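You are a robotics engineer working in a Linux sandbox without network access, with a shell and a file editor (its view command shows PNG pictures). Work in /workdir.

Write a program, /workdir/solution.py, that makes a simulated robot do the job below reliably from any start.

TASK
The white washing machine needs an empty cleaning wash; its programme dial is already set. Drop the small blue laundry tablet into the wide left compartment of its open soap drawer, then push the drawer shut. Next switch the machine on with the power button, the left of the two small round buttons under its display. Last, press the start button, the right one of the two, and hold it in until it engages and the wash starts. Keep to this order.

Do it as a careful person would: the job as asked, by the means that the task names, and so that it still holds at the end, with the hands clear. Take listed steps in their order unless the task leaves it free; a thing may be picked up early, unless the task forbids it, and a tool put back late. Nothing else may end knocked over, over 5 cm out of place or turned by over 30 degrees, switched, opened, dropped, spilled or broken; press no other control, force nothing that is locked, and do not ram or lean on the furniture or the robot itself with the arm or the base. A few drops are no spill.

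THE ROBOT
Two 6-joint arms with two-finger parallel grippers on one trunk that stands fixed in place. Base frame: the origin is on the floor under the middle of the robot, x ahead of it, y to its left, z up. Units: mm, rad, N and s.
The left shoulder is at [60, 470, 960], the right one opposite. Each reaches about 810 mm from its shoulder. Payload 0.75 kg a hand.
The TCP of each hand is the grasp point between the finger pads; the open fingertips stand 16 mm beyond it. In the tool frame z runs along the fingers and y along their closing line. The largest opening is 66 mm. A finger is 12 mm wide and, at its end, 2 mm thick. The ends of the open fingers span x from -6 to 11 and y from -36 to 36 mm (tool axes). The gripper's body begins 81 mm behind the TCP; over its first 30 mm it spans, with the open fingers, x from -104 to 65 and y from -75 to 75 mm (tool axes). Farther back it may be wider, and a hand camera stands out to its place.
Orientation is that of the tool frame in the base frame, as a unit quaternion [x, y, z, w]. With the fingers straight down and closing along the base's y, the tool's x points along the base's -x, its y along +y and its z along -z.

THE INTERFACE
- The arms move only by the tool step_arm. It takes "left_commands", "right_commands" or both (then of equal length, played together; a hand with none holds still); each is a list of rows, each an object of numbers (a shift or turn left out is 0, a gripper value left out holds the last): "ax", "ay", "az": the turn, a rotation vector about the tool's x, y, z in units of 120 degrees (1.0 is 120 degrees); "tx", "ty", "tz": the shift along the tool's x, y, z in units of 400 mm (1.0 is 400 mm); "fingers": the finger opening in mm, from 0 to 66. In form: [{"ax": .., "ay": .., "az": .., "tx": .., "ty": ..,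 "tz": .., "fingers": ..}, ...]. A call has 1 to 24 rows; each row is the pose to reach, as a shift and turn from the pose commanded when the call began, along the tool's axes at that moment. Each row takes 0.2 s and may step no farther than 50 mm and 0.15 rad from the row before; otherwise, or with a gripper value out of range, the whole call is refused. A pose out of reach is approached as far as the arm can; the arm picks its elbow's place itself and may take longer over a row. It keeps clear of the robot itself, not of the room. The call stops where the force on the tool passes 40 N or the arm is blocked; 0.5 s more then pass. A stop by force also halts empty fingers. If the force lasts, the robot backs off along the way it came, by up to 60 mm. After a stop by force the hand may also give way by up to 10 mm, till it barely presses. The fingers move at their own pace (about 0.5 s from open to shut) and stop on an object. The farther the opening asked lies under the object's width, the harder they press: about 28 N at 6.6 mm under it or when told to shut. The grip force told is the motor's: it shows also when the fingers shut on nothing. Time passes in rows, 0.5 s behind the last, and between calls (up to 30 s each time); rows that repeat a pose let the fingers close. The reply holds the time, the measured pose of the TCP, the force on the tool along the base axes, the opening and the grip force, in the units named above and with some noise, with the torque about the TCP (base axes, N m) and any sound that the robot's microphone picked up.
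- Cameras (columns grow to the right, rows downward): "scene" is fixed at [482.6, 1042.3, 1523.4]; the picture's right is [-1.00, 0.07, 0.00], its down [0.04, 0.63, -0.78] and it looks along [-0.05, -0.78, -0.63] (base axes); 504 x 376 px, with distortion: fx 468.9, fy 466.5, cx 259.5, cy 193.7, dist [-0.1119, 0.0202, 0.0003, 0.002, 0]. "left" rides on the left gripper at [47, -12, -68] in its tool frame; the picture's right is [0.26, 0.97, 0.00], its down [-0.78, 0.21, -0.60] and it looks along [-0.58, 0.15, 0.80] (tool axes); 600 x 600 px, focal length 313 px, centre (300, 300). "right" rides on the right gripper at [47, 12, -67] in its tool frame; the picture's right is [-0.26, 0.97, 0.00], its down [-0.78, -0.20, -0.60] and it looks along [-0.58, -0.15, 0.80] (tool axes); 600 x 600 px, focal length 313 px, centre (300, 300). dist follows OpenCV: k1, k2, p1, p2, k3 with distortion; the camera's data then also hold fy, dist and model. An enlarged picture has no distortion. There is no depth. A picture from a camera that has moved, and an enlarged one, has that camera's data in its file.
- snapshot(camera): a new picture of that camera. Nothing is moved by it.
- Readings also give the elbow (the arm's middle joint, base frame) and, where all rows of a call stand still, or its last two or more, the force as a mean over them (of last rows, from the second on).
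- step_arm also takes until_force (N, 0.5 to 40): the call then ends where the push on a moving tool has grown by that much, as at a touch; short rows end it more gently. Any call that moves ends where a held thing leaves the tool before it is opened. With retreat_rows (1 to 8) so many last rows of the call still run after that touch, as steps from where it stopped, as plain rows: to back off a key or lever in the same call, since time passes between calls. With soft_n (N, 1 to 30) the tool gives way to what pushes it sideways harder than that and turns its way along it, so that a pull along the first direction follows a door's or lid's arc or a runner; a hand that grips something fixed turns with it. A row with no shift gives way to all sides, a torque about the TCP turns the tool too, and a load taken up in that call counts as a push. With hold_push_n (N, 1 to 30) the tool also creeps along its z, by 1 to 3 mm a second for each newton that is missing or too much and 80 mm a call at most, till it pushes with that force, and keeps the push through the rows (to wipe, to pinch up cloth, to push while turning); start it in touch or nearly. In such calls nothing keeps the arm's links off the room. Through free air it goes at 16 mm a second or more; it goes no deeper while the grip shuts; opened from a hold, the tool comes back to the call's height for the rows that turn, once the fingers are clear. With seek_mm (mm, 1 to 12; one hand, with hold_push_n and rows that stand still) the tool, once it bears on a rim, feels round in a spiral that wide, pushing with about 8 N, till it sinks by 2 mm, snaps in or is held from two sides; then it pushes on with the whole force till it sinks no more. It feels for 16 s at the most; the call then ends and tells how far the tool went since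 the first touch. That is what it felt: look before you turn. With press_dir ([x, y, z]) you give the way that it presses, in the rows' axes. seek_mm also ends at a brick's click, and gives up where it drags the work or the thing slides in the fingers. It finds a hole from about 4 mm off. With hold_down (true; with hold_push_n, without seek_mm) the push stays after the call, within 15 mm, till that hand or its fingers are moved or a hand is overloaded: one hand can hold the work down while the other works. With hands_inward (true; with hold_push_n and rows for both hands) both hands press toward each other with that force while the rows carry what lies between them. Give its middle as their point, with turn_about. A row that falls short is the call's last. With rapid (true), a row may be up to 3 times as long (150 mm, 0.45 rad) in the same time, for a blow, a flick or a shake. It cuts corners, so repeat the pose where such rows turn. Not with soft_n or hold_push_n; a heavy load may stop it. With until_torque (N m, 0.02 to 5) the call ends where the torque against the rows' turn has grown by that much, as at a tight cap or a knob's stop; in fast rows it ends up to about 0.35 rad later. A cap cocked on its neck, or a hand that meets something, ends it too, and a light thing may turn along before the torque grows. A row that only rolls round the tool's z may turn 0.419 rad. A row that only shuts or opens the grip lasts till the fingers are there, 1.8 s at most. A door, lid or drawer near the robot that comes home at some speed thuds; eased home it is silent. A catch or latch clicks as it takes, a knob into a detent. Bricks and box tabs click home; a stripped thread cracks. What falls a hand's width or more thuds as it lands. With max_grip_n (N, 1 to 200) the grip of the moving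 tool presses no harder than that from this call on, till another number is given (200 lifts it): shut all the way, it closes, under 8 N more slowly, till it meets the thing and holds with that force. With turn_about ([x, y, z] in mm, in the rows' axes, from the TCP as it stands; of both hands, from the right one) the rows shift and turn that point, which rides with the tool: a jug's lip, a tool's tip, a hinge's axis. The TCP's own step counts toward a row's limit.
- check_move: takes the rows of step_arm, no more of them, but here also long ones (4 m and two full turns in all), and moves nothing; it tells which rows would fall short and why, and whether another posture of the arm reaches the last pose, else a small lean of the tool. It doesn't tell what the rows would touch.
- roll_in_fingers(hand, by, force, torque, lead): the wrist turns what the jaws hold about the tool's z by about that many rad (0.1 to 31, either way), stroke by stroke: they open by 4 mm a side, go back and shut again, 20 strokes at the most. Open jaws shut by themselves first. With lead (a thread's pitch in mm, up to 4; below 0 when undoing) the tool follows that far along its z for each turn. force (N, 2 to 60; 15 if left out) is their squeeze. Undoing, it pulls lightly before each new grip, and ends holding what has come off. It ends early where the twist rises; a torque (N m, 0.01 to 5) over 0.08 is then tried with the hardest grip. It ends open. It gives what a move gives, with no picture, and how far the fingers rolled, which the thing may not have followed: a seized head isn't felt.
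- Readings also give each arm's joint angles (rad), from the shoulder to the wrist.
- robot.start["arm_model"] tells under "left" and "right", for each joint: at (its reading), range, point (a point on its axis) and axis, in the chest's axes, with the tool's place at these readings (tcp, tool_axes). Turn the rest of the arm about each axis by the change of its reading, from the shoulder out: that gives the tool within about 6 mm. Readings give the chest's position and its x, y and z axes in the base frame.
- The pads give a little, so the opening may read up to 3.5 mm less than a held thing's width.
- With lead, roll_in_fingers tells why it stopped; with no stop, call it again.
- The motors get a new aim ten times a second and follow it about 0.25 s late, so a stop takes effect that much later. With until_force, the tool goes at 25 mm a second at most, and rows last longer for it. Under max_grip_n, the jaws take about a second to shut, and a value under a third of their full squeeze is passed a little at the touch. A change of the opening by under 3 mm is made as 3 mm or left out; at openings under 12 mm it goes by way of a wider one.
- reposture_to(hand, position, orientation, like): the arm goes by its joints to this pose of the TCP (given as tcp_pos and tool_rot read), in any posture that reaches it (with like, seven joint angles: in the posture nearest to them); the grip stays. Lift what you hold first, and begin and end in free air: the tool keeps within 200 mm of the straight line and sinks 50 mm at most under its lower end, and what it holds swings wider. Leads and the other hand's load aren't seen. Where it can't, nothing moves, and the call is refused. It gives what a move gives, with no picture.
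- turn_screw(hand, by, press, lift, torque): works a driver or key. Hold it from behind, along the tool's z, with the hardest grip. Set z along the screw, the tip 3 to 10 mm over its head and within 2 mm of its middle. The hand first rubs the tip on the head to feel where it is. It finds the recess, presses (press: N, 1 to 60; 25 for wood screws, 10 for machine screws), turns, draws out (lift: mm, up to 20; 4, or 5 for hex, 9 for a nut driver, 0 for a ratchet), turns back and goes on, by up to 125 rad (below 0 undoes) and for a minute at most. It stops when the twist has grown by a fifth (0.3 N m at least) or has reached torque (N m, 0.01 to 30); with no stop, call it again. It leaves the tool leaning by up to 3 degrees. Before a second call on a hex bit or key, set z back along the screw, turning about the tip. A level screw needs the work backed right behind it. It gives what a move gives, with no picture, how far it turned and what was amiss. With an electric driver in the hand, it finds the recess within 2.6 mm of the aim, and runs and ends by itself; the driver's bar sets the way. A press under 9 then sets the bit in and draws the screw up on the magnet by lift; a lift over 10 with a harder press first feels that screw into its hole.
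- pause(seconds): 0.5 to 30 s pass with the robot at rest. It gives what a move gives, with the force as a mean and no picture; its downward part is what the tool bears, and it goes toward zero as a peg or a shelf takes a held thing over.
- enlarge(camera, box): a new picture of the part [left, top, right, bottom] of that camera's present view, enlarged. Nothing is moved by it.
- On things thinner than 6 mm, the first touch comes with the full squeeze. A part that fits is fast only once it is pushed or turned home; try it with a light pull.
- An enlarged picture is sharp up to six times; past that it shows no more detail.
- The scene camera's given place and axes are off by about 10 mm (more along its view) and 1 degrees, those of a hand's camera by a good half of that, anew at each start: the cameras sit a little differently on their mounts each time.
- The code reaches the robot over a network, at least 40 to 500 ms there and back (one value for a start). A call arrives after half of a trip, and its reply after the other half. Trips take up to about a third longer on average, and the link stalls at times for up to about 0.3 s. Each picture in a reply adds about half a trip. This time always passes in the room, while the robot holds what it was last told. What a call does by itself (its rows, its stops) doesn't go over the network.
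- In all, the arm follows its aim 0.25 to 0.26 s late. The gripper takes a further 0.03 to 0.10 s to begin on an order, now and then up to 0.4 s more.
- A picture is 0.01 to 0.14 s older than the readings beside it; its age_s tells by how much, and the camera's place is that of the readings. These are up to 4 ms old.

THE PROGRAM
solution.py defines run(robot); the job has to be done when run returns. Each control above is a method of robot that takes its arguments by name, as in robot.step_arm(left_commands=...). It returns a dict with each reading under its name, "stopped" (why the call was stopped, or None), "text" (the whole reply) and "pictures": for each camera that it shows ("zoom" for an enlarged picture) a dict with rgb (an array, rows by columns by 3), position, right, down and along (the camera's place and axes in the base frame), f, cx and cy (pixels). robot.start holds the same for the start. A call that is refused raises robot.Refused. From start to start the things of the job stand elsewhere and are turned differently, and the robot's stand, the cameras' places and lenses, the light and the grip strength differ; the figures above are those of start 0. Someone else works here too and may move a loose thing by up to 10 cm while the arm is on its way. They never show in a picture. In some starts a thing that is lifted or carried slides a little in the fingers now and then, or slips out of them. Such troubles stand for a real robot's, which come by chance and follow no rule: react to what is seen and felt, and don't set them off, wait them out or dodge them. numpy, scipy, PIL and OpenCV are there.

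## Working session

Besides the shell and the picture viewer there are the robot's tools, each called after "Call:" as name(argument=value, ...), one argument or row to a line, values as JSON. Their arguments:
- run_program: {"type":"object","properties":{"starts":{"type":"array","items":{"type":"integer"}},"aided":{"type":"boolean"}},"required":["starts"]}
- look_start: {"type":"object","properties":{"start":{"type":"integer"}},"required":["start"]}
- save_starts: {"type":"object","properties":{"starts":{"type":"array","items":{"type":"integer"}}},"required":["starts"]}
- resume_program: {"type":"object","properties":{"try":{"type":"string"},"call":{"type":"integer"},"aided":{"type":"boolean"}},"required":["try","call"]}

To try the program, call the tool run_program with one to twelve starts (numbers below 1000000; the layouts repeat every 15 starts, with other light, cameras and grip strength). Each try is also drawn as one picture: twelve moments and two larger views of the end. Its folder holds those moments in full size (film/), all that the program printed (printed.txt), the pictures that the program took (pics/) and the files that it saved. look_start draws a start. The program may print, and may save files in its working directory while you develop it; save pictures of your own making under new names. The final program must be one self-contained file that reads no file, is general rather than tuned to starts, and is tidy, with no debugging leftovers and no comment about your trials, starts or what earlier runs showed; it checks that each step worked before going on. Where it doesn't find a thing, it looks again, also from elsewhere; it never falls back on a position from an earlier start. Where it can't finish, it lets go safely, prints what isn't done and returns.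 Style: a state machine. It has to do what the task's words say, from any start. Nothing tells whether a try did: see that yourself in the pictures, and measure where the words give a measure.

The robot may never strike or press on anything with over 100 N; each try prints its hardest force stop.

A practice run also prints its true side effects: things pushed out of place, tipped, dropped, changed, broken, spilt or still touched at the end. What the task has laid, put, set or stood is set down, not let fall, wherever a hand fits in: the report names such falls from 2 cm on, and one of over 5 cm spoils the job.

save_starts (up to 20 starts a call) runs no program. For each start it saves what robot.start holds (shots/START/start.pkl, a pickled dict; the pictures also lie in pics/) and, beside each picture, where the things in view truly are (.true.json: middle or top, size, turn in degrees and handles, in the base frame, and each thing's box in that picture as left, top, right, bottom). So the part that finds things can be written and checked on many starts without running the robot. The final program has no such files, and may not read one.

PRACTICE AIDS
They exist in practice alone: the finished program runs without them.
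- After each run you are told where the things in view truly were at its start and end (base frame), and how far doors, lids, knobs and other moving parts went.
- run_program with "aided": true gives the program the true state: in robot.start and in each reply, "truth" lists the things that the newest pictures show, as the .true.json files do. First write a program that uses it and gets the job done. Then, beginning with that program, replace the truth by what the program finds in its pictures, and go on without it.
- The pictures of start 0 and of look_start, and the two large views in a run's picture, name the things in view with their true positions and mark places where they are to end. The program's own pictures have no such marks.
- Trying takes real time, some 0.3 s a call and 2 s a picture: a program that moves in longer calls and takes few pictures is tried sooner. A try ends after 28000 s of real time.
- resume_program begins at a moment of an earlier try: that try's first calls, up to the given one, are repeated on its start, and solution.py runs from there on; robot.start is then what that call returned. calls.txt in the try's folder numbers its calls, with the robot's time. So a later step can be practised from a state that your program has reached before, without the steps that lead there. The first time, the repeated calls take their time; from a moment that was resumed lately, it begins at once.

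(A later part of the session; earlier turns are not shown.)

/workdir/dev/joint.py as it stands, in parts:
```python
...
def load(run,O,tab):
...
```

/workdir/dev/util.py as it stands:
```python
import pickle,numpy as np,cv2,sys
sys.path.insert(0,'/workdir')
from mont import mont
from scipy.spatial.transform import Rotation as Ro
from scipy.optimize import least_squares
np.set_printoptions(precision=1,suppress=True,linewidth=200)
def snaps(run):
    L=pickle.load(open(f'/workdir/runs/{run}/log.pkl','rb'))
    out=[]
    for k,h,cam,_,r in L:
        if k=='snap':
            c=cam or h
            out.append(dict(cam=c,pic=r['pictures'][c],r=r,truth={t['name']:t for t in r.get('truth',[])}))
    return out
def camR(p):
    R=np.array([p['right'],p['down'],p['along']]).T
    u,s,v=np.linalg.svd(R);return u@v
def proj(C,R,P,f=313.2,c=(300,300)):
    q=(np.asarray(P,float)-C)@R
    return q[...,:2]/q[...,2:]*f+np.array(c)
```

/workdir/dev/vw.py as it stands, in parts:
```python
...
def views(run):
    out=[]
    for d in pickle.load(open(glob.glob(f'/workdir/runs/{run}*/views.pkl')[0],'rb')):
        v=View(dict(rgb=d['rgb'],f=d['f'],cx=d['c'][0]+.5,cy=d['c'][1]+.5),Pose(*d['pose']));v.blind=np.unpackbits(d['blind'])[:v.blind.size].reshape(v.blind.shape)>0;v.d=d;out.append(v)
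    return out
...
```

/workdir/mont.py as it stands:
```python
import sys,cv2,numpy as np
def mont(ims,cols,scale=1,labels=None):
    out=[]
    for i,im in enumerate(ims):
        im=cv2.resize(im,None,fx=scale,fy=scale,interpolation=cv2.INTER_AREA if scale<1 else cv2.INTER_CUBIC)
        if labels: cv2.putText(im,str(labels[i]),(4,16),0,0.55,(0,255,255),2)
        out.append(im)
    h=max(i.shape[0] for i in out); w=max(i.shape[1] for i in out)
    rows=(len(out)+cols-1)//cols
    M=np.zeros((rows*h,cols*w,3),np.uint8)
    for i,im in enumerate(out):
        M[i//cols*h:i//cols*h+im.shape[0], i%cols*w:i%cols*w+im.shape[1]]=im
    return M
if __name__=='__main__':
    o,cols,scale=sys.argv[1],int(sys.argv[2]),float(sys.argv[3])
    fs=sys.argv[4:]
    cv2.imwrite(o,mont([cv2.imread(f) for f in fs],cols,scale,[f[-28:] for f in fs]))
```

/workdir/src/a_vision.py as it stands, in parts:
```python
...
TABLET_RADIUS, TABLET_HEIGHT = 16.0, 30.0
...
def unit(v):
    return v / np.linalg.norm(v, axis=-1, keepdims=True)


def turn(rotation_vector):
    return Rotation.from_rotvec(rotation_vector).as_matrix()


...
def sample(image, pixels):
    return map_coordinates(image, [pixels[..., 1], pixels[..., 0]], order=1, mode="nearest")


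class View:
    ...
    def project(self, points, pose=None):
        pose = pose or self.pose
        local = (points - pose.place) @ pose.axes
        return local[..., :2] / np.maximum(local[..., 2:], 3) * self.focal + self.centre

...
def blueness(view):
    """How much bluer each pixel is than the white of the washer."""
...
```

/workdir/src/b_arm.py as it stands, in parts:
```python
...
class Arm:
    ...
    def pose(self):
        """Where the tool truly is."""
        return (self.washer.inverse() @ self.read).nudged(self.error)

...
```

```bash
cd /workdir; cat runs/010_start14/printed.txt; head -40 runs/010_start14/trace.txt | cut -c1-200; ls runs/010_start14 runs/010_start14/film; head -20 runs/010_start14/calls.txt; cat dev/kin.py dev/vw.py
```

```text
The tablet is in the drawer, the drawer is shut and the wash is running.
STATE find_washer
  #1 step r t=3.1 n=7 d=252.3 [ 281.7 -348.7 1059.4] F [11.2  7.5  3.6] op 66.0 0.1  
  fit (162, 0.92, 179.9) [-5.5 -5.7 -4.7 -0.1 -0.8 -0.9]
  fit None [0. 0. 0. 0. 0. 0.]
  fit None [0. 0. 0. 0. 0. 0.]
  fit (165, 0.92, 180.0) [55.4 -9.  -5.9 -0.  -1.  -4.9]
  tablet [ 64. 143. 865.]
STATE look_over
  #3 step l t=8.4 n=13 d=513.8 [-188.4  191.8 1034.4] F [-14.5  11.8  -9. ] op 66.0 0.0  
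  fit (394, 0.91, 180.4) [ 2.3  1.5 -5.7  1.7 -3.3 -1.4]
  tablet [ 65. 148. 865.]
STATE pick
  #5 step l t=12.7 n=7 d=142.5 [ -40.3  199.4 1042.7] F [ 3.5 -1.4  7.7] op 66.0 0.1  
  fit (90, 0.75, 180.4) [ 2.4 -7.5 -1.9  3.1 -3.5 -1.1]
  tablet [ 87. 142. 865.]
  #7 step l t=15.6 n=5 d=107.9 [ 26.5 172.5 953.5] F [-20.6   8.3  -2.3] op 66.0 0.2  
  #8 step l t=16.7 n=2 d=9.2 [ 30.8 170.2 962.6] F [-23.1   7.8  -4.3] op 66.0 0.2  
  tablet [ 80. 141. 865.]
  #10 step l t=19.1 n=4 d=61.9 [ 57.6 153.6 908.5] F [-22.7  10.8  -0.3] op 66.0 0.1  
  tablet [ 75. 141. 865.]
  #12 step l t=21.3 n=4 d=41.2 [ 76.4 139.8 874.6] F [-26.1  11.6  -0.1] op 66.0 0.0  
  #13 step l t=23.1 n=3 d=0.0 [ 76.6 139.3 875. ] F [-9.2  5.1  2.3] op 29.9 30.2  
STATE carry
  #14 step l t=24.4 n=3 d=28.0 [ 74.2 140.6 880.6] F [-11.5   4.3  -6.6] op 29.9 30.2  
  #15 step l t=25.6 n=2 d=22.5 [ 76.3 139.6 896.4] F [ 8.3 -2.9 -6.4] op 29.8 29.9  
  #16 step l t=26.9 n=3 d=32.0 [ 45.9 137.8 909.3] F [ 26.3 -11.9  -1.2] op 29.8 30.3  
  #17 step l t=28.7 n=5 d=88.2 [ 44.6 223.8 910. ] F [23.4 -8.6 -2.1] op 29.8 30.2  
  #18 step l t=30.8 n=7 d=129.6 [-83.5 228.2 914.4] F [16.  -5.9 -1.9] op 29.8 29.9  
  #19 step l t=33.9 n=12 d=2.6 [-87.  227.2 926.7] F [-20.    8.4  -4.9] op 29.8 29.5  
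STATE drop
  #20 step l t=35.3 n=3 d=23.8 [-85.1 225.5 903.5] F [-17.4   6.2  -1.7] op 29.8 30.3  
  fit (205, 0.64, 181.1) [-8.6 -1.8 -2.2 -1.3  2.1  0.2]
  #22 step l t=37.6 n=4 d=53.1 [-81.2 221.6 853.6] F [ 4.3 -2.1  5.5] op 29.8 29.7  
  #23 step l t=38.7 n=2 d=6.8 [-85.2 226.1 846.3] F [ 8.9 -3.6  3.9] op 29.8 30.2  
  fit (190, 0.65, 178.8) [ 6.7  7.9 -1.5 -0.9  2.   0.1]
  #25 step l t=40.5 n=2 d=11.3 [-83.8 226.2 838.1] F [ 9.8 -3.6  3.3] op 29.8 30.1  
  #26 step l t=42.7 n=7 d=66.1 [-84.6 225.9 775. ] F [ 1.3 -0.1  4. ] op 29.8 29.9  
  #27 step l t=43.8 n=2 d=3.1 [-86.2 226.  773.2] F [-16.9   7.9   6. ] op 29.8 30.2  
  #28 step l t=45.4 n=3 d=0.0 [-86.8 225.8 771.4] F [-7.6  2.2  4. ] op 47.8 0.0  
  #29 step l t=47.7 n=8 d=131.6 [-89.9 228.1 882. ] F [-4.1  2.4 -9.5] op 47.8 0.1  
runs/010_start14:
calls.txt
film
film.png
pics
printed.txt
solution.py
trace.txt
views.pkl

runs/010_start14/film:
00_0s.png
01_8s.png
02_21s.png
03_34s.png
04_48s.png
05_63s.png
06_83s.png
07_94s.png
08_105s.png
09_118s.png
10_132s.png
11_148s.png
1 3.1 s step_arm
2 3.3 s snapshot
3 8.4 s step_arm
4 8.7 s snapshot
5 12.7 s step_arm
6 12.9 s snapshot
7 15.6 s step_arm
8 16.7 s step_arm
9 16.9 s snapshot
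10 19.1 s step_arm
11 19.3 s snapshot
12 21.3 s step_arm
13 23.1 s step_arm
14 24.4 s step_arm
15 25.6 s step_arm
16 26.9 s step_arm
17 28.7 s step_arm
18 30.8 s step_arm
19 33.9 s step_arm
20 35.3 s step_arm
from util import *
class Kin:
    def __init__(s,start,h):
        m=start['arm_model'][h];s.at=np.array(m['at']);s.ax=np.array(m['axis']);s.pt=np.array(m['point'])+start['chest position'];s.tcp=np.array(m['tcp'])+start['chest position']
        u,_,v=np.linalg.svd(np.array(m['tool_axes']).T);s.R=u@v;s.rng=np.array(m['range']);s.J=[0,1,3,4,5,6]
    def fk(s,q,jac=False):
        R=np.eye(3);t=np.zeros(3);A=[];Pp=[]
        for j in s.J:
            a=R@s.ax[j]/np.linalg.norm(s.ax[j]);p=R@s.pt[j]+t;Q=Ro.from_rotvec(a*(q[j]-s.at[j])).as_matrix();R=Q@R;t=Q@(t-p)+p;A.append(a);Pp.append(p)
        p=R@s.tcp+t
        if jac:return p,R@s.R,np.array([np.r_[np.cross(a,p-o),a] for a,o in zip(A,Pp)]).T
        return p,R@s.R
    def ik(s,p,R,q):
        q=np.array(q,float)
        for _ in range(60):
            p0,R0,J=s.fk(q,True);e=np.r_[p-p0,Ro.from_matrix(R@R0.T).as_rotvec()*200];J=J*np.r_[1,1,1,200,200,200][:,None]
            d=np.linalg.solve(J.T@J+np.eye(6)*4,J.T@e);q[s.J]+=d*min(1,.3/max(1e-9,np.abs(d).max()));q=np.clip(q,s.rng[:,0],s.rng[:,1])
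            if np.linalg.norm(e)<.02:break
        return q,np.linalg.norm(e)
import sys,pickle,glob
sys.path.insert(0,'/workdir/src');sys.path.insert(0,'/workdir')
from a_vision import *
from mont import mont
np.set_printoptions(precision=1,suppress=True,linewidth=200)
def views(run):
    out=[]
    for d in pickle.load(open(glob.glob(f'/workdir/runs/{run}*/views.pkl')[0],'rb')):
        v=View(dict(rgb=d['rgb'],f=d['f'],cx=d['c'][0]+.5,cy=d['c'][1]+.5),Pose(*d['pose']));v.blind=np.unpackbits(d['blind'])[:v.blind.size].reshape(v.blind.shape)>0;v.d=d;out.append(v)
    return out
def draw(v):
    im=v.rgb[...,::-1].copy();e=washer_edges(v,v.d['slide']);o=v.match(e,3)[2]
    for u,k in zip(v.project(e.points),o):cv2.circle(im,tuple(np.round(u).astype(int)),2,(0,220,0) if abs(k)<1.5 else (0,0,255),-1)
    return im
def rect(v,k=3):
    g=np.array(list(product([-1.5],np.arange(-120,-290,-1/k),np.arange(815,745,-1/k)))).reshape(170*k,70*k,3).transpose(1,0,2)
    u=v.project(g).astype(np.float32);return cv2.remap(v.rgb[...,::-1].copy(),u[...,0],u[...,1],cv2.INTER_LINEAR)
if __name__=='__main__':
    V=views(sys.argv[1]);idx=list(map(int,sys.argv[3:]))
    cv2.imwrite('/workdir/tmp/m.png',mont([draw(V[i]) for i in idx],min(4,len(idx)),float(sys.argv[2]),idx))
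```

```bash
cd /workdir; python3 - <<'E'
import json,glob,numpy as np
for s in range(15):
    f=glob.glob(f'shots/{s}/pics/*scene*.true.json')[0]
    d=json.load(open(f))
    if s==0: print(json.dumps(d)[:2500])
E
```

```text
{"time_s": 0.0, "things": [{"name": "laundry tablet", "centre": [679.0, 210.0, 865.0], "size": [32.0, 32.0, 30.0], "yaw": -157.0, "tilt": 0, "foot_top_z": [850.0, 880.0], "box": [139, 186, 154, 204]}, {"name": "washer soap drawer", "centre": [537.0, 255.0, 770.0], "handles": [[432.0, 260.0, 751.0]], "moves": "slides", "axis": [-1.0, 0.0, 0.0], "now": 180.0, "shut_open": [0.0, 200.0], "box": [158, 191, 260, 285]}, {"name": "washer power button", "centre": [634.0, -80.0, 760.0], "handles": [[632.0, -80.0, 760.0]], "moves": "slides", "axis": [1.0, 0.0, 0.0], "now": -0.0, "shut_open": [0.0, 2.0]}, {"name": "washer start button", "centre": [634.0, -185.0, 760.0], "handles": [[632.0, -185.0, 760.0]], "moves": "slides", "axis": [1.0, 0.0, 0.0], "now": -0.0, "shut_open": [0.0, 2.0]}, {"name": "washer program dial", "centre": [626.0, 75.0, 776.0], "handles": [[624.0, 75.0, 776.0]], "moves": "turns", "axis": [1.0, 0.0, 0.0], "pivot": [636.0, 75.0, 776.0], "now": 45.0, "shut_open": [0.0, 315.0], "box": [174, 179, 184, 199]}, {"name": "dryer program dial", "centre": [606.0, 695.0, 776.0], "handles": [[604.0, 695.0, 776.0]], "moves": "turns", "axis": [1.0, 0.0, 0.0], "pivot": [616.0, 695.0, 776.0], "now": 0.0, "shut_open": [0.0, 315.0]}, {"name": "utility room door lever", "centre": [545.0, -485.0, 950.0], "handles": [[615.0, -521.0, 950.0]], "moves": "turns", "axis": [1.0, -0.04, 0.0], "pivot": [567.0, -454.0, 950.0], "now": -0.0, "shut_open": [0.0, 40.0], "box": [187, 33, 236, 50]}]}
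```

```bash
cd /workdir; python3 - <<'E'
import sys;sys.path.insert(0,'dev')
from vw import *
V=views('010_start14')
for i,v in enumerate(V):print(i,v.d.get('args'),v.d.get('ok'),v.d.get('tab'))
E
python3 dev/vw.py 010_start14 0.7 5 7 9 10 11 12 13 15
```

```text
0 (180.0, 10, (20, 2, 0.5)) True None
1 (180.0, 10, (20, 2, 0.5)) False None
2 (180.0, 10, (20, 2, 0.5)) False None
3 (180.0, 10, (20, 2, 0.5)) True None
4 None None [ 64. 143. 865.]
5 (180.0, 54, (25, 4, 10)) True None
6 None None [ 65. 148. 865.]
7 (np.float64(180.3506650881389), 30, (5, 3, 1)) True None
8 None None [ 87. 142. 865.]
9 None None [ 80. 141. 865.]
10 None None [ 75. 141. 865.]
11 (np.float64(180.3506650881389), 28, (5, 3, 2)) True None
12 (np.float64(180.3506650881389), 16, (4, 2, 2)) True None
13 (np.float64(180.3506650881389), 28, (5, 3, 4)) True None
14 None None [-87.5 243.  756. ]
15 (np.float64(181.46209420032656), 32, (6, 3, 3)) True None
16 (np.float64(181.88195554893358), 16, (6, 3, 3)) True None
17 (np.float64(0.32120673760167584), 16, (4, 2, 8)) True None
18 (0, 54, (20, 4, 0.5)) True None
19 (0, 20, (5, 2, 0.5)) True None
20 (0, 20, (4, 2, 0.5)) True None
21 (0, 12, (4, 2, 0.5)) True None
22 (0, 20, (5, 2, 0.5)) True None
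23 (0, 20, (4, 2, 0.5)) True None
24 (0, 12, (4, 2, 0.5)) True None
25 (0, 20, (5, 2, 0.5)) True None
```

View /workdir/tmp/m.png

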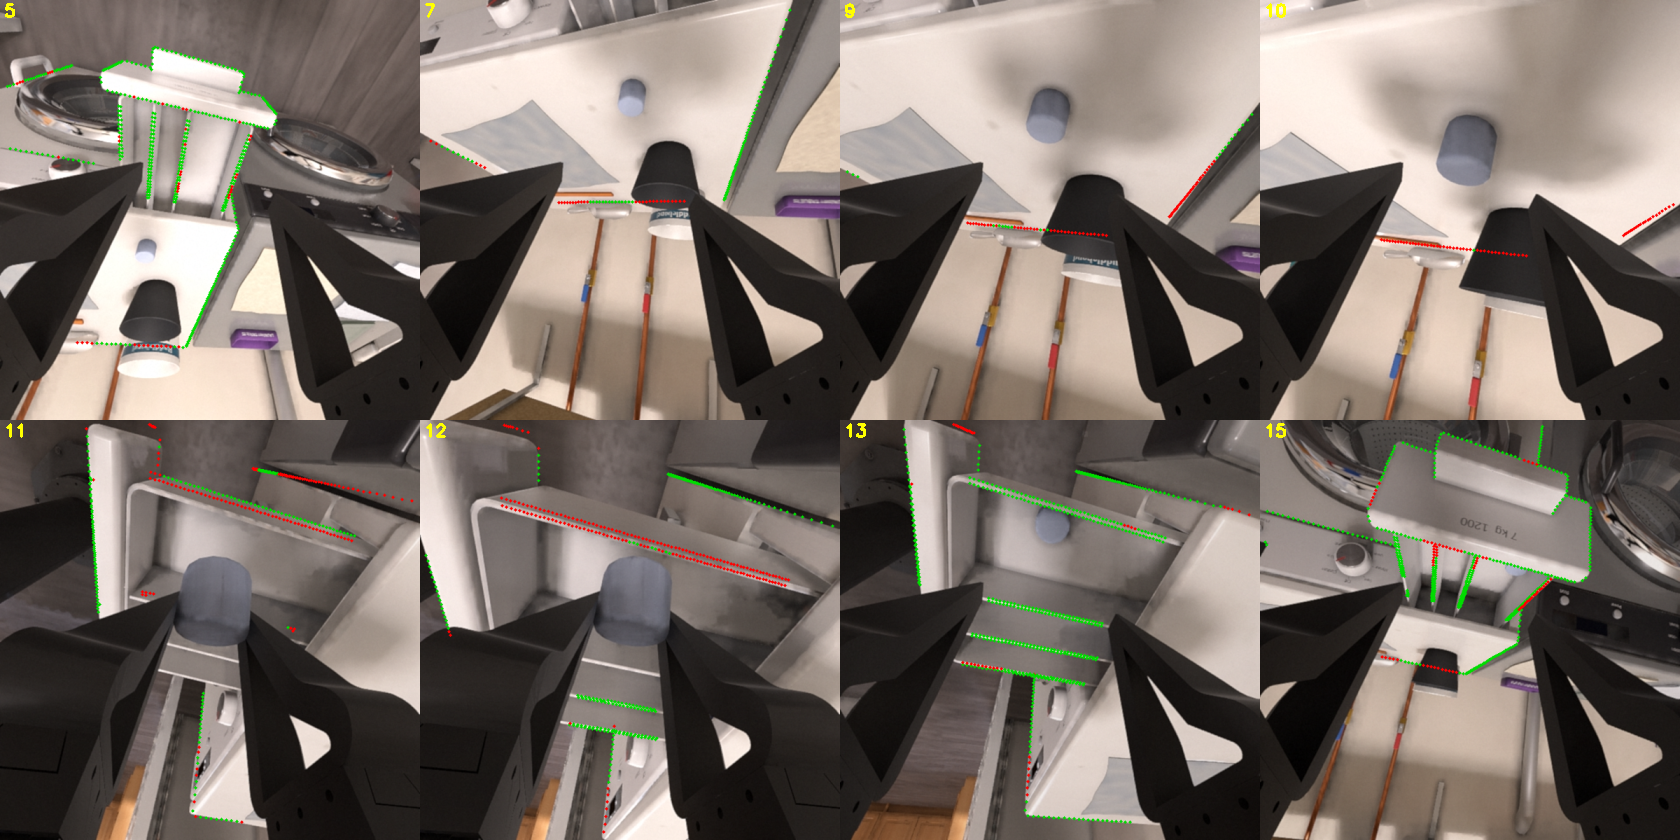

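```bash
cd /workdir; for d in runs/009_* runs/010_*; do echo -n "$d: "; awk '/STATE pick/{f=1} f&&/fit/{print; exit}' $d/trace.txt; awk '/STATE drop/{f=1} /STATE check/{f=0} f&&/fit/{print "                      drop",$0}' $d/trace.txt; done; python3 - <<'E'
import json,glob,numpy as np
for s in range(15):
    d=json.load(open(glob.glob(f'shots/{s}/pics/*scene*.true.json')[0]))
    T={t['name']:t for t in d['things']}
    c=np.array(T['laundry tablet']['centre']);p=T['washer program dial']['pivot'] if 'washer program dial' in T else None
    print(s,c,p,round(np.hypot(c[0]-60,c[1]-470)),round(np.hypot(c[0]-60,c[1]+470)))
E
```

```text
runs/009_start1:   fit (144, 0.72, 180.6) [-2.1 -3.8  1.1  0.9  0.6 -0.6]
                      drop   fit (242, 0.79, 183.1) [-12.4   1.5  -2.8   0.1  -2.2  -0.1]
                      drop   fit (204, 0.82, 180.2) [ 9.   1.   4.2 -0.2  1.6 -0.2]
runs/009_start10:   fit (260, 0.79, 181.1) [ 1.   2.   7.  -0.2 -0.4 -0.3]
                      drop   fit (220, 0.91, 179.7) [-1.6 -7.3 -8.8  1.3 -1.3  0.7]
                      drop   fit (192, 0.8, 179.4) [ 0.9 -0.4  2.   0.1 -0.2  0.5]
runs/009_start2:   fit (197, 0.75, 180.8) [ 0.8 -0.1 -3.1  0.1 -0.   0. ]
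                      drop   fit (252, 0.92, 181.9) [-8.6 -4.5  3.9  0.2 -0.9  0.2]
                      drop   fit (218, 0.86, 179.3) [ 3.8  0.1  1.3 -0.1  0.6 -0.1]
runs/009_start3:   fit (218, 0.74, 181.4) [-0.  -0.9 -3.2  1.4 -0.8  0.7]
runs/010_start11:   fit (195, 0.8, 180.6) [-1.2 -1.2  1.2  3.1 -1.5  1.2]
                      drop   fit None [0. 0. 0. 0. 0. 0.]
                      drop   fit (174, 0.79, 180.6) [ 0.3 -1.3 -2.1 -2.6  0.5 -0.4]
runs/010_start12:   fit (157, 0.77, 180.8) [-0.1  1.2  2.7 -0.2  0.  -0. ]
runs/010_start13:   fit (172, 0.78, 181.6) [ 3.3  1.6 -2.  -0.1 -0.1  0.4]
                      drop   fit (164, 0.72, 184.3) [ -3.6  -6.7 -11.1   0.5  -0.1   0.7]
                      drop   fit (174, 0.73, 186.3) [-5.9 -0.3  3.6 -0.4  1.4  0.1]
runs/010_start14:   fit (90, 0.75, 180.4) [ 2.4 -7.5 -1.9  3.1 -3.5 -1.1]
                      drop   fit (205, 0.64, 181.1) [-8.6 -1.8 -2.2 -1.3  2.1  0.2]
                      drop   fit (190, 0.65, 178.8) [ 6.7  7.9 -1.5 -0.9  2.   0.1]
runs/010_start25:   fit (241, 0.78, 183.3) [ 0.4 -0.   6.4 -1.  -0.5 -0.9]
                      drop   fit (174, 0.78, 181.2) [ 0.5 -5.9 -9.   1.3 -1.5  1.4]
                      drop   fit (191, 0.81, 179.4) [ 1.7 -0.9  2.8  0.5 -0.5  0.1]
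runs/010_start3:   fit (245, 0.84, 181.6) [ 4.1 -1.  -3.3  2.1 -1.3  2. ]
                      drop   fit None [0. 0. 0. 0. 0. 0.]
                      drop   fit (198, 0.84, 189.1) [-1.5 -4.4  3.1 -1.8  0.7 -1.4]
runs/010_start4:   fit (243, 0.79, 180.9) [-2.3 -6.9 -2.2  0.4  0.2 -1. ]
                      drop   fit (277, 0.86, 182.5) [-7.7  2.1  0.9 -0.  -1.   0.7]
                      drop   fit (220, 0.87, 180.7) [ 4.2  0.2  2.6 -0.   0.5 -0.4]
runs/010_start5:   fit None [0. 0. 0. 0. 0. 0.]
                      drop   fit (280, 0.89, 181.7) [-3.6 -4.   0.2  0.6  0.1 -0.8]
                      drop   fit (240, 0.86, 179.9) [ 1.9 -0.2  1.3 -0.   0.1 -0.7]
runs/010_start6:   fit (183, 0.72, 180.3) [-0.7  4.4  4.5 -1.2  0.7 -0.6]
                      drop   fit (288, 0.9, 182.1) [-6.1 -5.1 -3.2  1.6 -2.   0.6]
                      drop   fit (250, 0.87, 179.7) [4.6 0.1 1.8 0.1 0.7 0. ]
runs/010_start7:   fit (250, 0.88, 180.9) [ 3.1 -2.1 -7.5  0.1 -0.1 -0.6]
                      drop   fit (284, 0.91, 180.9) [-6.9  1.1  7.3 -0.4 -0.2  0.4]
                      drop   fit (226, 0.9, 179.5) [ 2.2  0.   2.1 -0.   0.2 -0.3]
runs/010_start8:   fit (198, 0.68, 182.8) [ 2.5 -3.4 -3.9  0.6  0.  -0.2]
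                      drop   fit (208, 0.91, 182.5) [-3.8 -0.1  6.1 -0.4  0.2  0.1]
                      drop   fit (206, 0.8, 180.8) [ 0.7 -0.1  0.4  0.  -0.1 -0.3]
runs/010_start9:   fit (139, 0.66, 180.9) [ 3.2  0.6  5.2 -0.2  0.7 -0.6]
                      drop   fit (214, 0.9, 179.0) [-5.5 -5.5 -3.6  0.8 -0.9  0.8]
                      drop   fit (202, 0.84, 179.3) [-1.4 -0.1  2.4  0.1 -0.5 -0.1]
0 [679. 210. 865.] [636.0, 75.0, 776.0] 671 920
1 [671. 189. 865.] [636.0, 25.0, 776.0] 673 899
2 [623.  62. 865.] [586.0, 25.0, 776.0] 695 775
3 [623.   9. 865.] [586.0, -25.0, 776.0] 728 739
4 [661.  68. 865.] [636.0, 25.0, 776.0] 723 807
5 [662. 123. 865.] [586.0, 25.0, 776.0] 695 845
6 [633. 131. 865.] [586.0, -25.0, 776.0] 666 830
7 [626.  22. 865.] [586.0, 25.0, 776.0] 722 750
8 [614.  60. 865.] [586.0, -25.0, 776.0] 689 767
9 [681. 162. 865.] [636.0, 75.0, 776.0] 693 886
10 [609.  83. 865.] None 672 779
11 [608. 138. 865.] [586.0, 25.0, 776.0] 641 819
12 [688. 145. 865.] None 707 879
13 [631. 142. 865.] None 659 837
14 [652. 172. 865.] [586.0, 25.0, 776.0] 663 873
```

```bash
cd /workdir; for s in 3 6 7 13; do echo == $s; awk '/STATE shut/{f=1} /STATE face/{f=0} f' runs/010_start$s/trace.txt | cut -c1-250; done
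```

```text
== 3
STATE shut_drawer
  #33 step l t=54.7 n=14 d=167.9 [-248.   182.3  927.8] F [  6.4 -11.1  -4.2] op 65.7 0.0  
  #34 step l t=55.8 n=2 d=8.0 [-251.4  186.6  922.6] F [  7.3 -12.5  -3.4] op 65.7 0.1  
  fit (358, 0.83, 181.1) [ 7.3  6.1 -0.8  2.5 -0.3  1.8]
  #36 step l t=59.1 n=5 d=101.5 [-245.3  182.7  834.7] F [-0.7 -3.3  5.2] op 65.7 0.0  
  #37 step l t=60.3 n=2 d=13.5 [-247.3  188.1  818.3] F [-5.8 11.7  4. ] op 65.7 0.1  
  fit (343, 0.88, 183.4) [-1.1  0.3  1.9 -0.1 -0.7 -0.1]
  #39 step l t=63.1 n=3 d=0.0 [-247.   187.6  821.2] F [-2.9  6.   5.6] op 0.0 18.3  
  #40 step l t=64.5 n=3 d=33.2 [-217.2  187.6  810.1] F [-7.6  9.6  5.6] op 0.0 17.8  
  #41 step l t=66.2 n=5 d=27.5 [-191.7  186.3  812.4] F [-10.3  11.4   5.7] op 0.0 18.2  
  #42 step l t=68.3 n=7 d=41.9 [-149.5  185.3  811.9] F [-12.  11.   6.] op 0.0 17.3  
  #43 step l t=70.2 n=6 d=39.7 [-110.6  184.6  811.2] F [-13.1   9.8   6.3] op 0.0 18.2  
  #44 step l t=72.4 n=7 d=40.8 [-70.  184.6 810.2] F [-13.8  11.1   4.9] op 0.0 17.9  
  #45 step l t=74.5 n=7 d=40.3 [-30.9 185.6 811. ] F [-17.5  11.9   3.9] op 0.0 17.4  
  #46 step l t=76.5 n=13 d=56.1 [-11.6 185.9 810.8] F [-1.2 -0.3  1.7] op 0.0 0.0 stopped in row 7 (left hand): the force on the tool passed its limit at 40 N (the readings heard: click
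  #47 step l t=78.7 n=7 d=102.9 [-110.6  188.9  830.4] F [ 12.5 -11.6  -7.4] op 66.0 0.1  
  fit (249, 0.95, 1.9) [ 0.4 -0.8 -1.8 -0.3  0.3  0. ]
  #49 step l t=82.3 n=10 d=375.1 [-273.6  448.5 1045. ] F [ 2.5 -3.2 -9.7] op 66.0 0.0  
== 6
STATE shut_drawer
  #37 step l t=64.2 n=14 d=169.7 [-243.7  183.9  925.2] F [  7.9 -11.3  -2.6] op 66.1 0.1  
  fit (471, 0.88, 182.1) [-6.   1.   4.8 -2.5  1.7 -2.4]
  #39 step l t=67.8 n=5 d=105.6 [-245.6  184.   834. ] F [ 0.6 -1.6  4.8] op 66.1 0.1  
  #40 step l t=69.0 n=2 d=12.6 [-247.7  186.9  821.4] F [-0.2 -0.4  5. ] op 66.1 0.1  
  fit (430, 0.87, 179.9) [ 0.4  0.4 -0.2  0.   0.8  0.1]
  #42 step l t=72.2 n=3 d=0.0 [-248.2  188.3  818.2] F [0.4 3.3 4.5] op 0.0 20.8  
  #43 step l t=73.7 n=3 d=37.2 [-215.   189.3  810. ] F [-8.6 10.2  5.9] op 0.0 20.5  
  #44 step l t=75.0 n=2 d=4.9 [-212.   185.2  810.7] F [-8.  10.1  4.9] op 0.0 20.1  
  #45 step l t=77.6 n=9 d=62.2 [-150.6  183.9  810.4] F [-11.4  11.7   5. ] op 0.0 20.4  
  #46 step l t=79.9 n=7 d=40.9 [-110.6  184.8  811. ] F [-13.    9.1   4.5] op 0.0 19.7  
  #47 step l t=82.1 n=7 d=40.8 [-72.  186.1 811.2] F [-14.9   9.9   4.2] op 0.0 20.7  
  #48 step l t=84.4 n=7 d=42.2 [-28.8 185.3 810.6] F [-18.5  11.7   2.9] op 0.0 20.0  
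  #49 step l t=86.3 n=12 d=54.0 [-16.  185.1 810. ] F [-3.2  1.4  0.8] op 0.0 0.0 stopped in row 6 (left hand): the force on the tool passed its limit at 40 N (the readings heard: click
  #50 step l t=88.4 n=6 d=99.2 [-107.7  188.1  829.2] F [ 10.8 -11.9  -6.7] op 66.1 0.1  
  #51 step l t=89.7 n=2 d=12.8 [-110.   184.9  841.5] F [ 12.7 -11.3  -8.1] op 66.1 0.1  
  fit (241, 0.92, 1.7) [-0.5  2.2  1.1 -0.2 -1.  -0.4]
  #53 step l t=93.7 n=10 d=368.4 [-288.9  441.1 1051.2] F [ 2.  -1.8 -8.6] op 66.1 0.0  
== 7
STATE shut_drawer
  #35 step l t=59.3 n=14 d=171.0 [-249.4  184.3  929.2] F [  9.1 -11.3  -4.7] op 65.9 0.0  
  fit (331, 0.84, 181.3) [12.7 -0.4 -1.   0.8 -3.2  1.4]
  #37 step l t=62.5 n=5 d=112.4 [-245.1  183.1  833.5] F [-2.3  1.3  4. ] op 65.9 0.2  
  #38 step l t=63.7 n=2 d=12.3 [-245.7  185.8  821.7] F [-1.5 -1.3  6. ] op 65.9 0.1  
  fit (346, 0.86, 178.3) [ 5.8 -1.5  2.2 -0.4 -0.6 -0.6]
  #40 step l t=66.7 n=3 d=0.0 [-239.8  184.   823.6] F [-2.9  0.6  4.8] op 0.0 21.3  
  #41 step l t=68.0 n=3 d=32.1 [-211.8  190.   808.7] F [-6.9  7.8  5. ] op 0.0 21.0  
  #42 step l t=69.1 n=2 d=5.2 [-210.   186.8  810.7] F [-6.4  6.6  4.4] op 0.0 21.4  
  #43 step l t=71.7 n=9 d=60.2 [-151.   183.9  812.6] F [-11.3   7.6   6.7] op 0.0 21.4  
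  #44 step l t=73.9 n=7 d=41.3 [-110.2  183.9  811.4] F [-12.8   6.7   8.4] op 0.0 21.6  
  #45 step l t=76.0 n=7 d=40.5 [-70.3 184.2 811.4] F [-13.3   7.6   5.9] op 0.0 21.2  
  #46 step l t=78.2 n=7 d=40.5 [-31.  185.7 811.5] F [-13.9   7.6   4.9] op 0.0 21.2  
  #47 step l t=80.8 n=13 d=56.3 [ -1.  185.8 807.6] F [10.6 -6.1 -1.1] op 0.0 20.9 stopped in row 9 (left hand): the force on the tool changed by as much as was asked; the c heard: click
  #48 step l t=82.9 n=7 d=114.0 [-108.7  189.1  834.1] F [12.1 -8.5 -9.2] op 65.9 0.1  
  fit (244, 0.93, 1.7) [-8.   4.4 -2.2  0.6  1.6 -0.1]
  #50 step l t=86.8 n=10 d=363.1 [-302.   421.2 1048.6] F [ 4.8 -2.4 -7.6] op 65.9 0.0  
== 13
STATE shut_drawer
  #31 step l t=47.3 n=14 d=177.2 [-249.4  182.4  930.7] F [  8.1 -11.2  -2.3] op 65.8 0.0  
  #32 step l t=48.3 n=2 d=10.0 [-252.1  185.2  925.9] F [ 4.7 -9.5  0.2] op 65.8 0.1  
  fit (368, 0.83, 182.2) [ 7.5 10.1 -1.7  1.5  0.2  1.2]
  #34 step l t=51.2 n=5 d=102.9 [-245.4  183.7  829.4] F [ 2.  -3.6  6.2] op 65.8 0.0  
  #35 step l t=52.1 n=2 d=8.2 [-246.7  186.4  821.9] F [ 2.7 -3.6  5.2] op 65.8 0.0  
  fit (358, 0.88, 178.1) [ 7.2  0.8  3.   0.3 -0.9  0.8]
  #37 step l t=54.4 n=3 d=0.0 [-240.6  189.4  824.7] F [-0.3  0.7  3.8] op 0.0 26.0  
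  #38 step l t=55.6 n=3 d=33.5 [-212.9  189.7  809. ] F [-7.7  9.5  4.3] op 0.0 25.6  
  #39 step l t=56.6 n=2 d=5.4 [-209.6  185.4  810.2] F [-7.6  8.8  3.4] op 0.0 25.7  
  #40 step l t=58.9 n=9 d=59.8 [-152.5  185.   811.7] F [-11.6   9.    4.6] op 0.0 25.9  
  #41 step l t=60.9 n=7 d=42.7 [-110.3  185.1  812.2] F [-12.6   7.6   5.1] op 0.0 25.9  
  #42 step l t=62.9 n=7 d=40.5 [-70.3 185.1 810.8] F [-13.1   9.6   5.4] op 0.0 26.2  
  #43 step l t=64.8 n=7 d=40.5 [-29.4 185.6 811.2] F [-15.1  10.2   4.3] op 0.0 25.7  
  #44 step l t=66.9 n=12 d=54.6 [ -6.5 183.5 809. ] F [ 1.6 -4.5  0.2] op 0.3 0.8 stopped in row 8 (left hand): the force on the tool passed its limit at 40 N (the readings heard: click
  #45 step l t=68.9 n=7 d=108.4 [-108.7  189.3  835.6] F [11.7 -9.6 -7.5] op 66.0 0.0  
  fit (244, 0.93, 1.4) [-5.4  1.2 -1.4 -0.7  0.2 -0.6]
  #47 step l t=72.1 n=10 d=385.5 [-300.7  452.  1046.3] F [ 2.  -2.  -9.9] op 66.0 0.0  
```

```bash
cd /workdir; cat dev/sub.py; cat mont.py; cat > dev/t3.py <<'E'
import sys;sys.path.insert(0,'/workdir/dev')
from vw import *
import time
RING = np.array([turn(Z * angle)[:, 0] for angle in np.arange(16) * np.pi / 8])
def best_outline(view, blue, place, shifts, bands):
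    rims = np.vstack([RING * (TABLET_RADIUS - 0.7) + Z * side * (TABLET_HEIGHT / 2 - 0.7) for side in (-1, 1)])
    outline = rims[(view.project(place + rims) @ RING[:, :2].T).argmax(0)]
    outline = np.vstack([outline+(np.roll(outline, 1, 0)-outline)*k for k in (0,1/3,2/3)])
    places = (place + shifts)[:, None]
    scores = sum(side*sample(blue, view.project(places + outline * (1 - side*band))).mean(1)
                 for band,side in product(bands,(-1,1)))
    return places[scores.argmax(),0],outline
def refine(view,place):
    blue=blueness(view);level=np.median(sample(blue,view.project(place+RING*7)))
    blue=np.clip(blue,0,.8*level)
    for reach,step,bands in ((1,1,(0.1,0.2,0.35)),(0.3,0.3,(0.03,0.06,0.1))):
        ray=place-view.pose.place;side=unit(np.cross(ray,Z))
        axes=np.array([side,unit(np.cross(ray,side)),ray*0.03])*step
        place,o=best_outline(view,blue,place,np.array(list(product(range(-6,7),repeat=3)))@axes,bands)
    return place,o
ims=[]
for run in sorted(glob.glob('/workdir/runs/010*')+glob.glob('/workdir/runs/009*')):
    V=[v for v in views(run.split('/')[-1]+'/../'+run.split('/')[-1]) if v.d.get('tab') is not None and v.d['targs'][2]>800 and v.rgb.shape[0]==600]
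    out=[]
    for v in V[-4:]:
        t=time.time();p,o=refine(v,v.d['tab']);out.append(f"{v.d['tab'][:2]}->{p} d{np.linalg.norm(p-v.pose.place):.0f}")
    im=v.rgb[...,::-1].copy();c=v.project(p).astype(int)
    for u in v.project(p+o):cv2.circle(im,tuple(np.round(u).astype(int)),1,(0,0,255),-1)
    ims.append(cv2.resize(im[max(0,c[1]-75):c[1]+75,c[0]-75:c[0]+75],(300,300)))
    print(run[14:],' | '.join(out))
print(time.time()-t)
cv2.imwrite('/workdir/tmp/m.png',mont(ims,6,.8,list(range(len(ims)))))
E
sed -i "s#glob.glob(f'/workdir/runs/{run}\*/views.pkl')\[0\]#(glob.glob(f'/workdir/runs/{run}/views.pkl') or glob.glob(f'/workdir/runs/{run}*/views.pkl'))[0]#" dev/vw.py; python3 dev/t3.py
```

```text
def sub(f,*pairs):
    f='/workdir/src/'+f;s=open(f).read()
    for a,b in pairs:
        assert s.count(a)==1,(f,a,s.count(a))
        s=s.replace(a,b)
    open(f,'w').write(s)
import sys,cv2,numpy as np
def mont(ims,cols,scale=1,labels=None):
    out=[]
    for i,im in enumerate(ims):
        im=cv2.resize(im,None,fx=scale,fy=scale,interpolation=cv2.INTER_AREA if scale<1 else cv2.INTER_CUBIC)
        if labels: cv2.putText(im,str(labels[i]),(4,16),0,0.55,(0,255,255),2)
        out.append(im)
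    h=max(i.shape[0] for i in out); w=max(i.shape[1] for i in out)
    rows=(len(out)+cols-1)//cols
    M=np.zeros((rows*h,cols*w,3),np.uint8)
    for i,im in enumerate(out):
        M[i//cols*h:i//cols*h+im.shape[0], i%cols*w:i%cols*w+im.shape[1]]=im
    return M
if __name__=='__main__':
    o,cols,scale=sys.argv[1],int(sys.argv[2]),float(sys.argv[3])
    fs=sys.argv[4:]
    cv2.imwrite(o,mont([cv2.imread(f) for f in fs],cols,scale,[f[-28:] for f in fs]))
009_start1 [ 32. 165.]->[ 34.6 164.9 863. ] d362 | [ 33. 164.]->[ 35.  163.6 863.4] d284 | [ 35. 165.]->[ 36.1 165.3 863.4] d194 | [ 34. 166.]->[ 35.9 165.4 863.8] d130
009_start10 [ 21. 109.]->[ 23.5 108.1 862.9] d379 | [ 21. 108.]->[ 22.3 107.2 863. ] d282 | [ 21. 108.]->[ 22.2 107.3 863.4] d184 | [ 20. 109.]->[ 23.  107.7 863.4] d122
009_start2 [35. 39.]->[ 38.1  36.6 861.8] d284 | [34. 38.]->[ 35.8  37.6 863.7] d193 | [36. 37.]->[ 36.3  36.8 863.3] d135
009_start3 [35. 35.]->[ 37.7  32.7 861.5] d281 | [36. 35.]->[ 36.5  33.8 862.9] d192 | [35. 36.]->[ 36.7  34.9 863.3] d128 | [35. 35.]->[ 37.   33.5 862.8] d367
010_start11 [ 21. 114.]->[ 34.7 111.2 852.9] d385 | [ 21. 113.]->[ 25.5 110.7 859. ] d269 | [ 17. 113.]->[ 22.  110.5 860.4] d185 | [ 17. 114.]->[ 21.2 111.7 861.4] d124
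010_start12 [ 50. 121.]->[ 52.7 120.5 862.7] d397 | [ 51. 120.]->[ 52.6 119.3 863.1] d291 | [ 50. 120.]->[ 52.6 119.  862.6] d206 | [ 49. 120.]->[ 51.2 119.2 863.4] d139
010_start13 [ 42. 118.]->[ 44.5 117.6 862.9] d370 | [ 43. 117.]->[ 44.6 116.5 863.4] d264 | [ 42. 115.]->[ 43.5 114.9 863.4] d186 | [ 41. 115.]->[ 42.7 114.5 863.1] d125
010_start14 [ 65. 148.]->[ 83.3 145.9 850.4] d415 | [ 87. 142.]->[ 84.8 142.5 866.6] d302 | [ 80. 141.]->[ 81.8 140.9 863.6] d197 | [ 75. 141.]->[ 77.2 140.8 863.3] d137
010_start25 [ 16. 109.]->[ 21.4 107.9 861.1] d380 | [ 22. 108.]->[ 23.4 107.3 862.9] d286 | [ 23. 110.]->[ 24.  110.1 863.5] d183 | [ 25. 112.]->[ 25.6 112.  863.9] d119
010_start3 [36. 34.]->[ 37.4  32.6 863.6] d270 | [37. 38.]->[ 38.2  36.8 864.5] d191 | [38. 37.]->[ 38.8  36.8 864. ] d127
010_start4 [25. 43.]->[ 25.  43. 865.] d281 | [25. 43.]->[ 25.1  43.3 865. ] d198 | [27. 43.]->[ 24.5  43.8 866.1] d132
010_start5 [ 85. 104.]->[ 84.7 103.8 864.8] d286 | [ 85. 106.]->[ 84.8 106.4 864.5] d195 | [ 86. 106.]->[ 82.9 107.1 865.3] d133
010_start6 [ 45. 156.]->[ 45.2 156.  865.2] d396 | [ 45. 156.]->[ 48.3 154.1 861.2] d303 | [ 45. 155.]->[ 48.6 153.3 860.5] d204 | [ 43. 155.]->[ 47.1 153.2 862.1] d142
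010_start7 [38. -2.]->[ 38.4  -1.9 865.5] d274 | [39. -4.]->[ 38.1  -3.8 865. ] d190 | [39. -6.]->[ 38.2  -4.7 864.8] d129
010_start8 [24. 89.]->[ 24.2  87.  864.5] d378 | [26. 85.]->[ 27.8  84.5 863.2] d282 | [27. 86.]->[ 28.1  85.7 863.6] d192 | [27. 86.]->[ 27.8  85.9 864. ] d132
010_start9 [42. 88.]->[ 42.3  87.6 865.5] d369 | [46. 87.]->[ 46.1  87.3 865. ] d273 | [47. 88.]->[ 48.   87.2 864. ] d178 | [47. 88.]->[ 47.9  87.7 864.5] d114
0.11862826347351074
```

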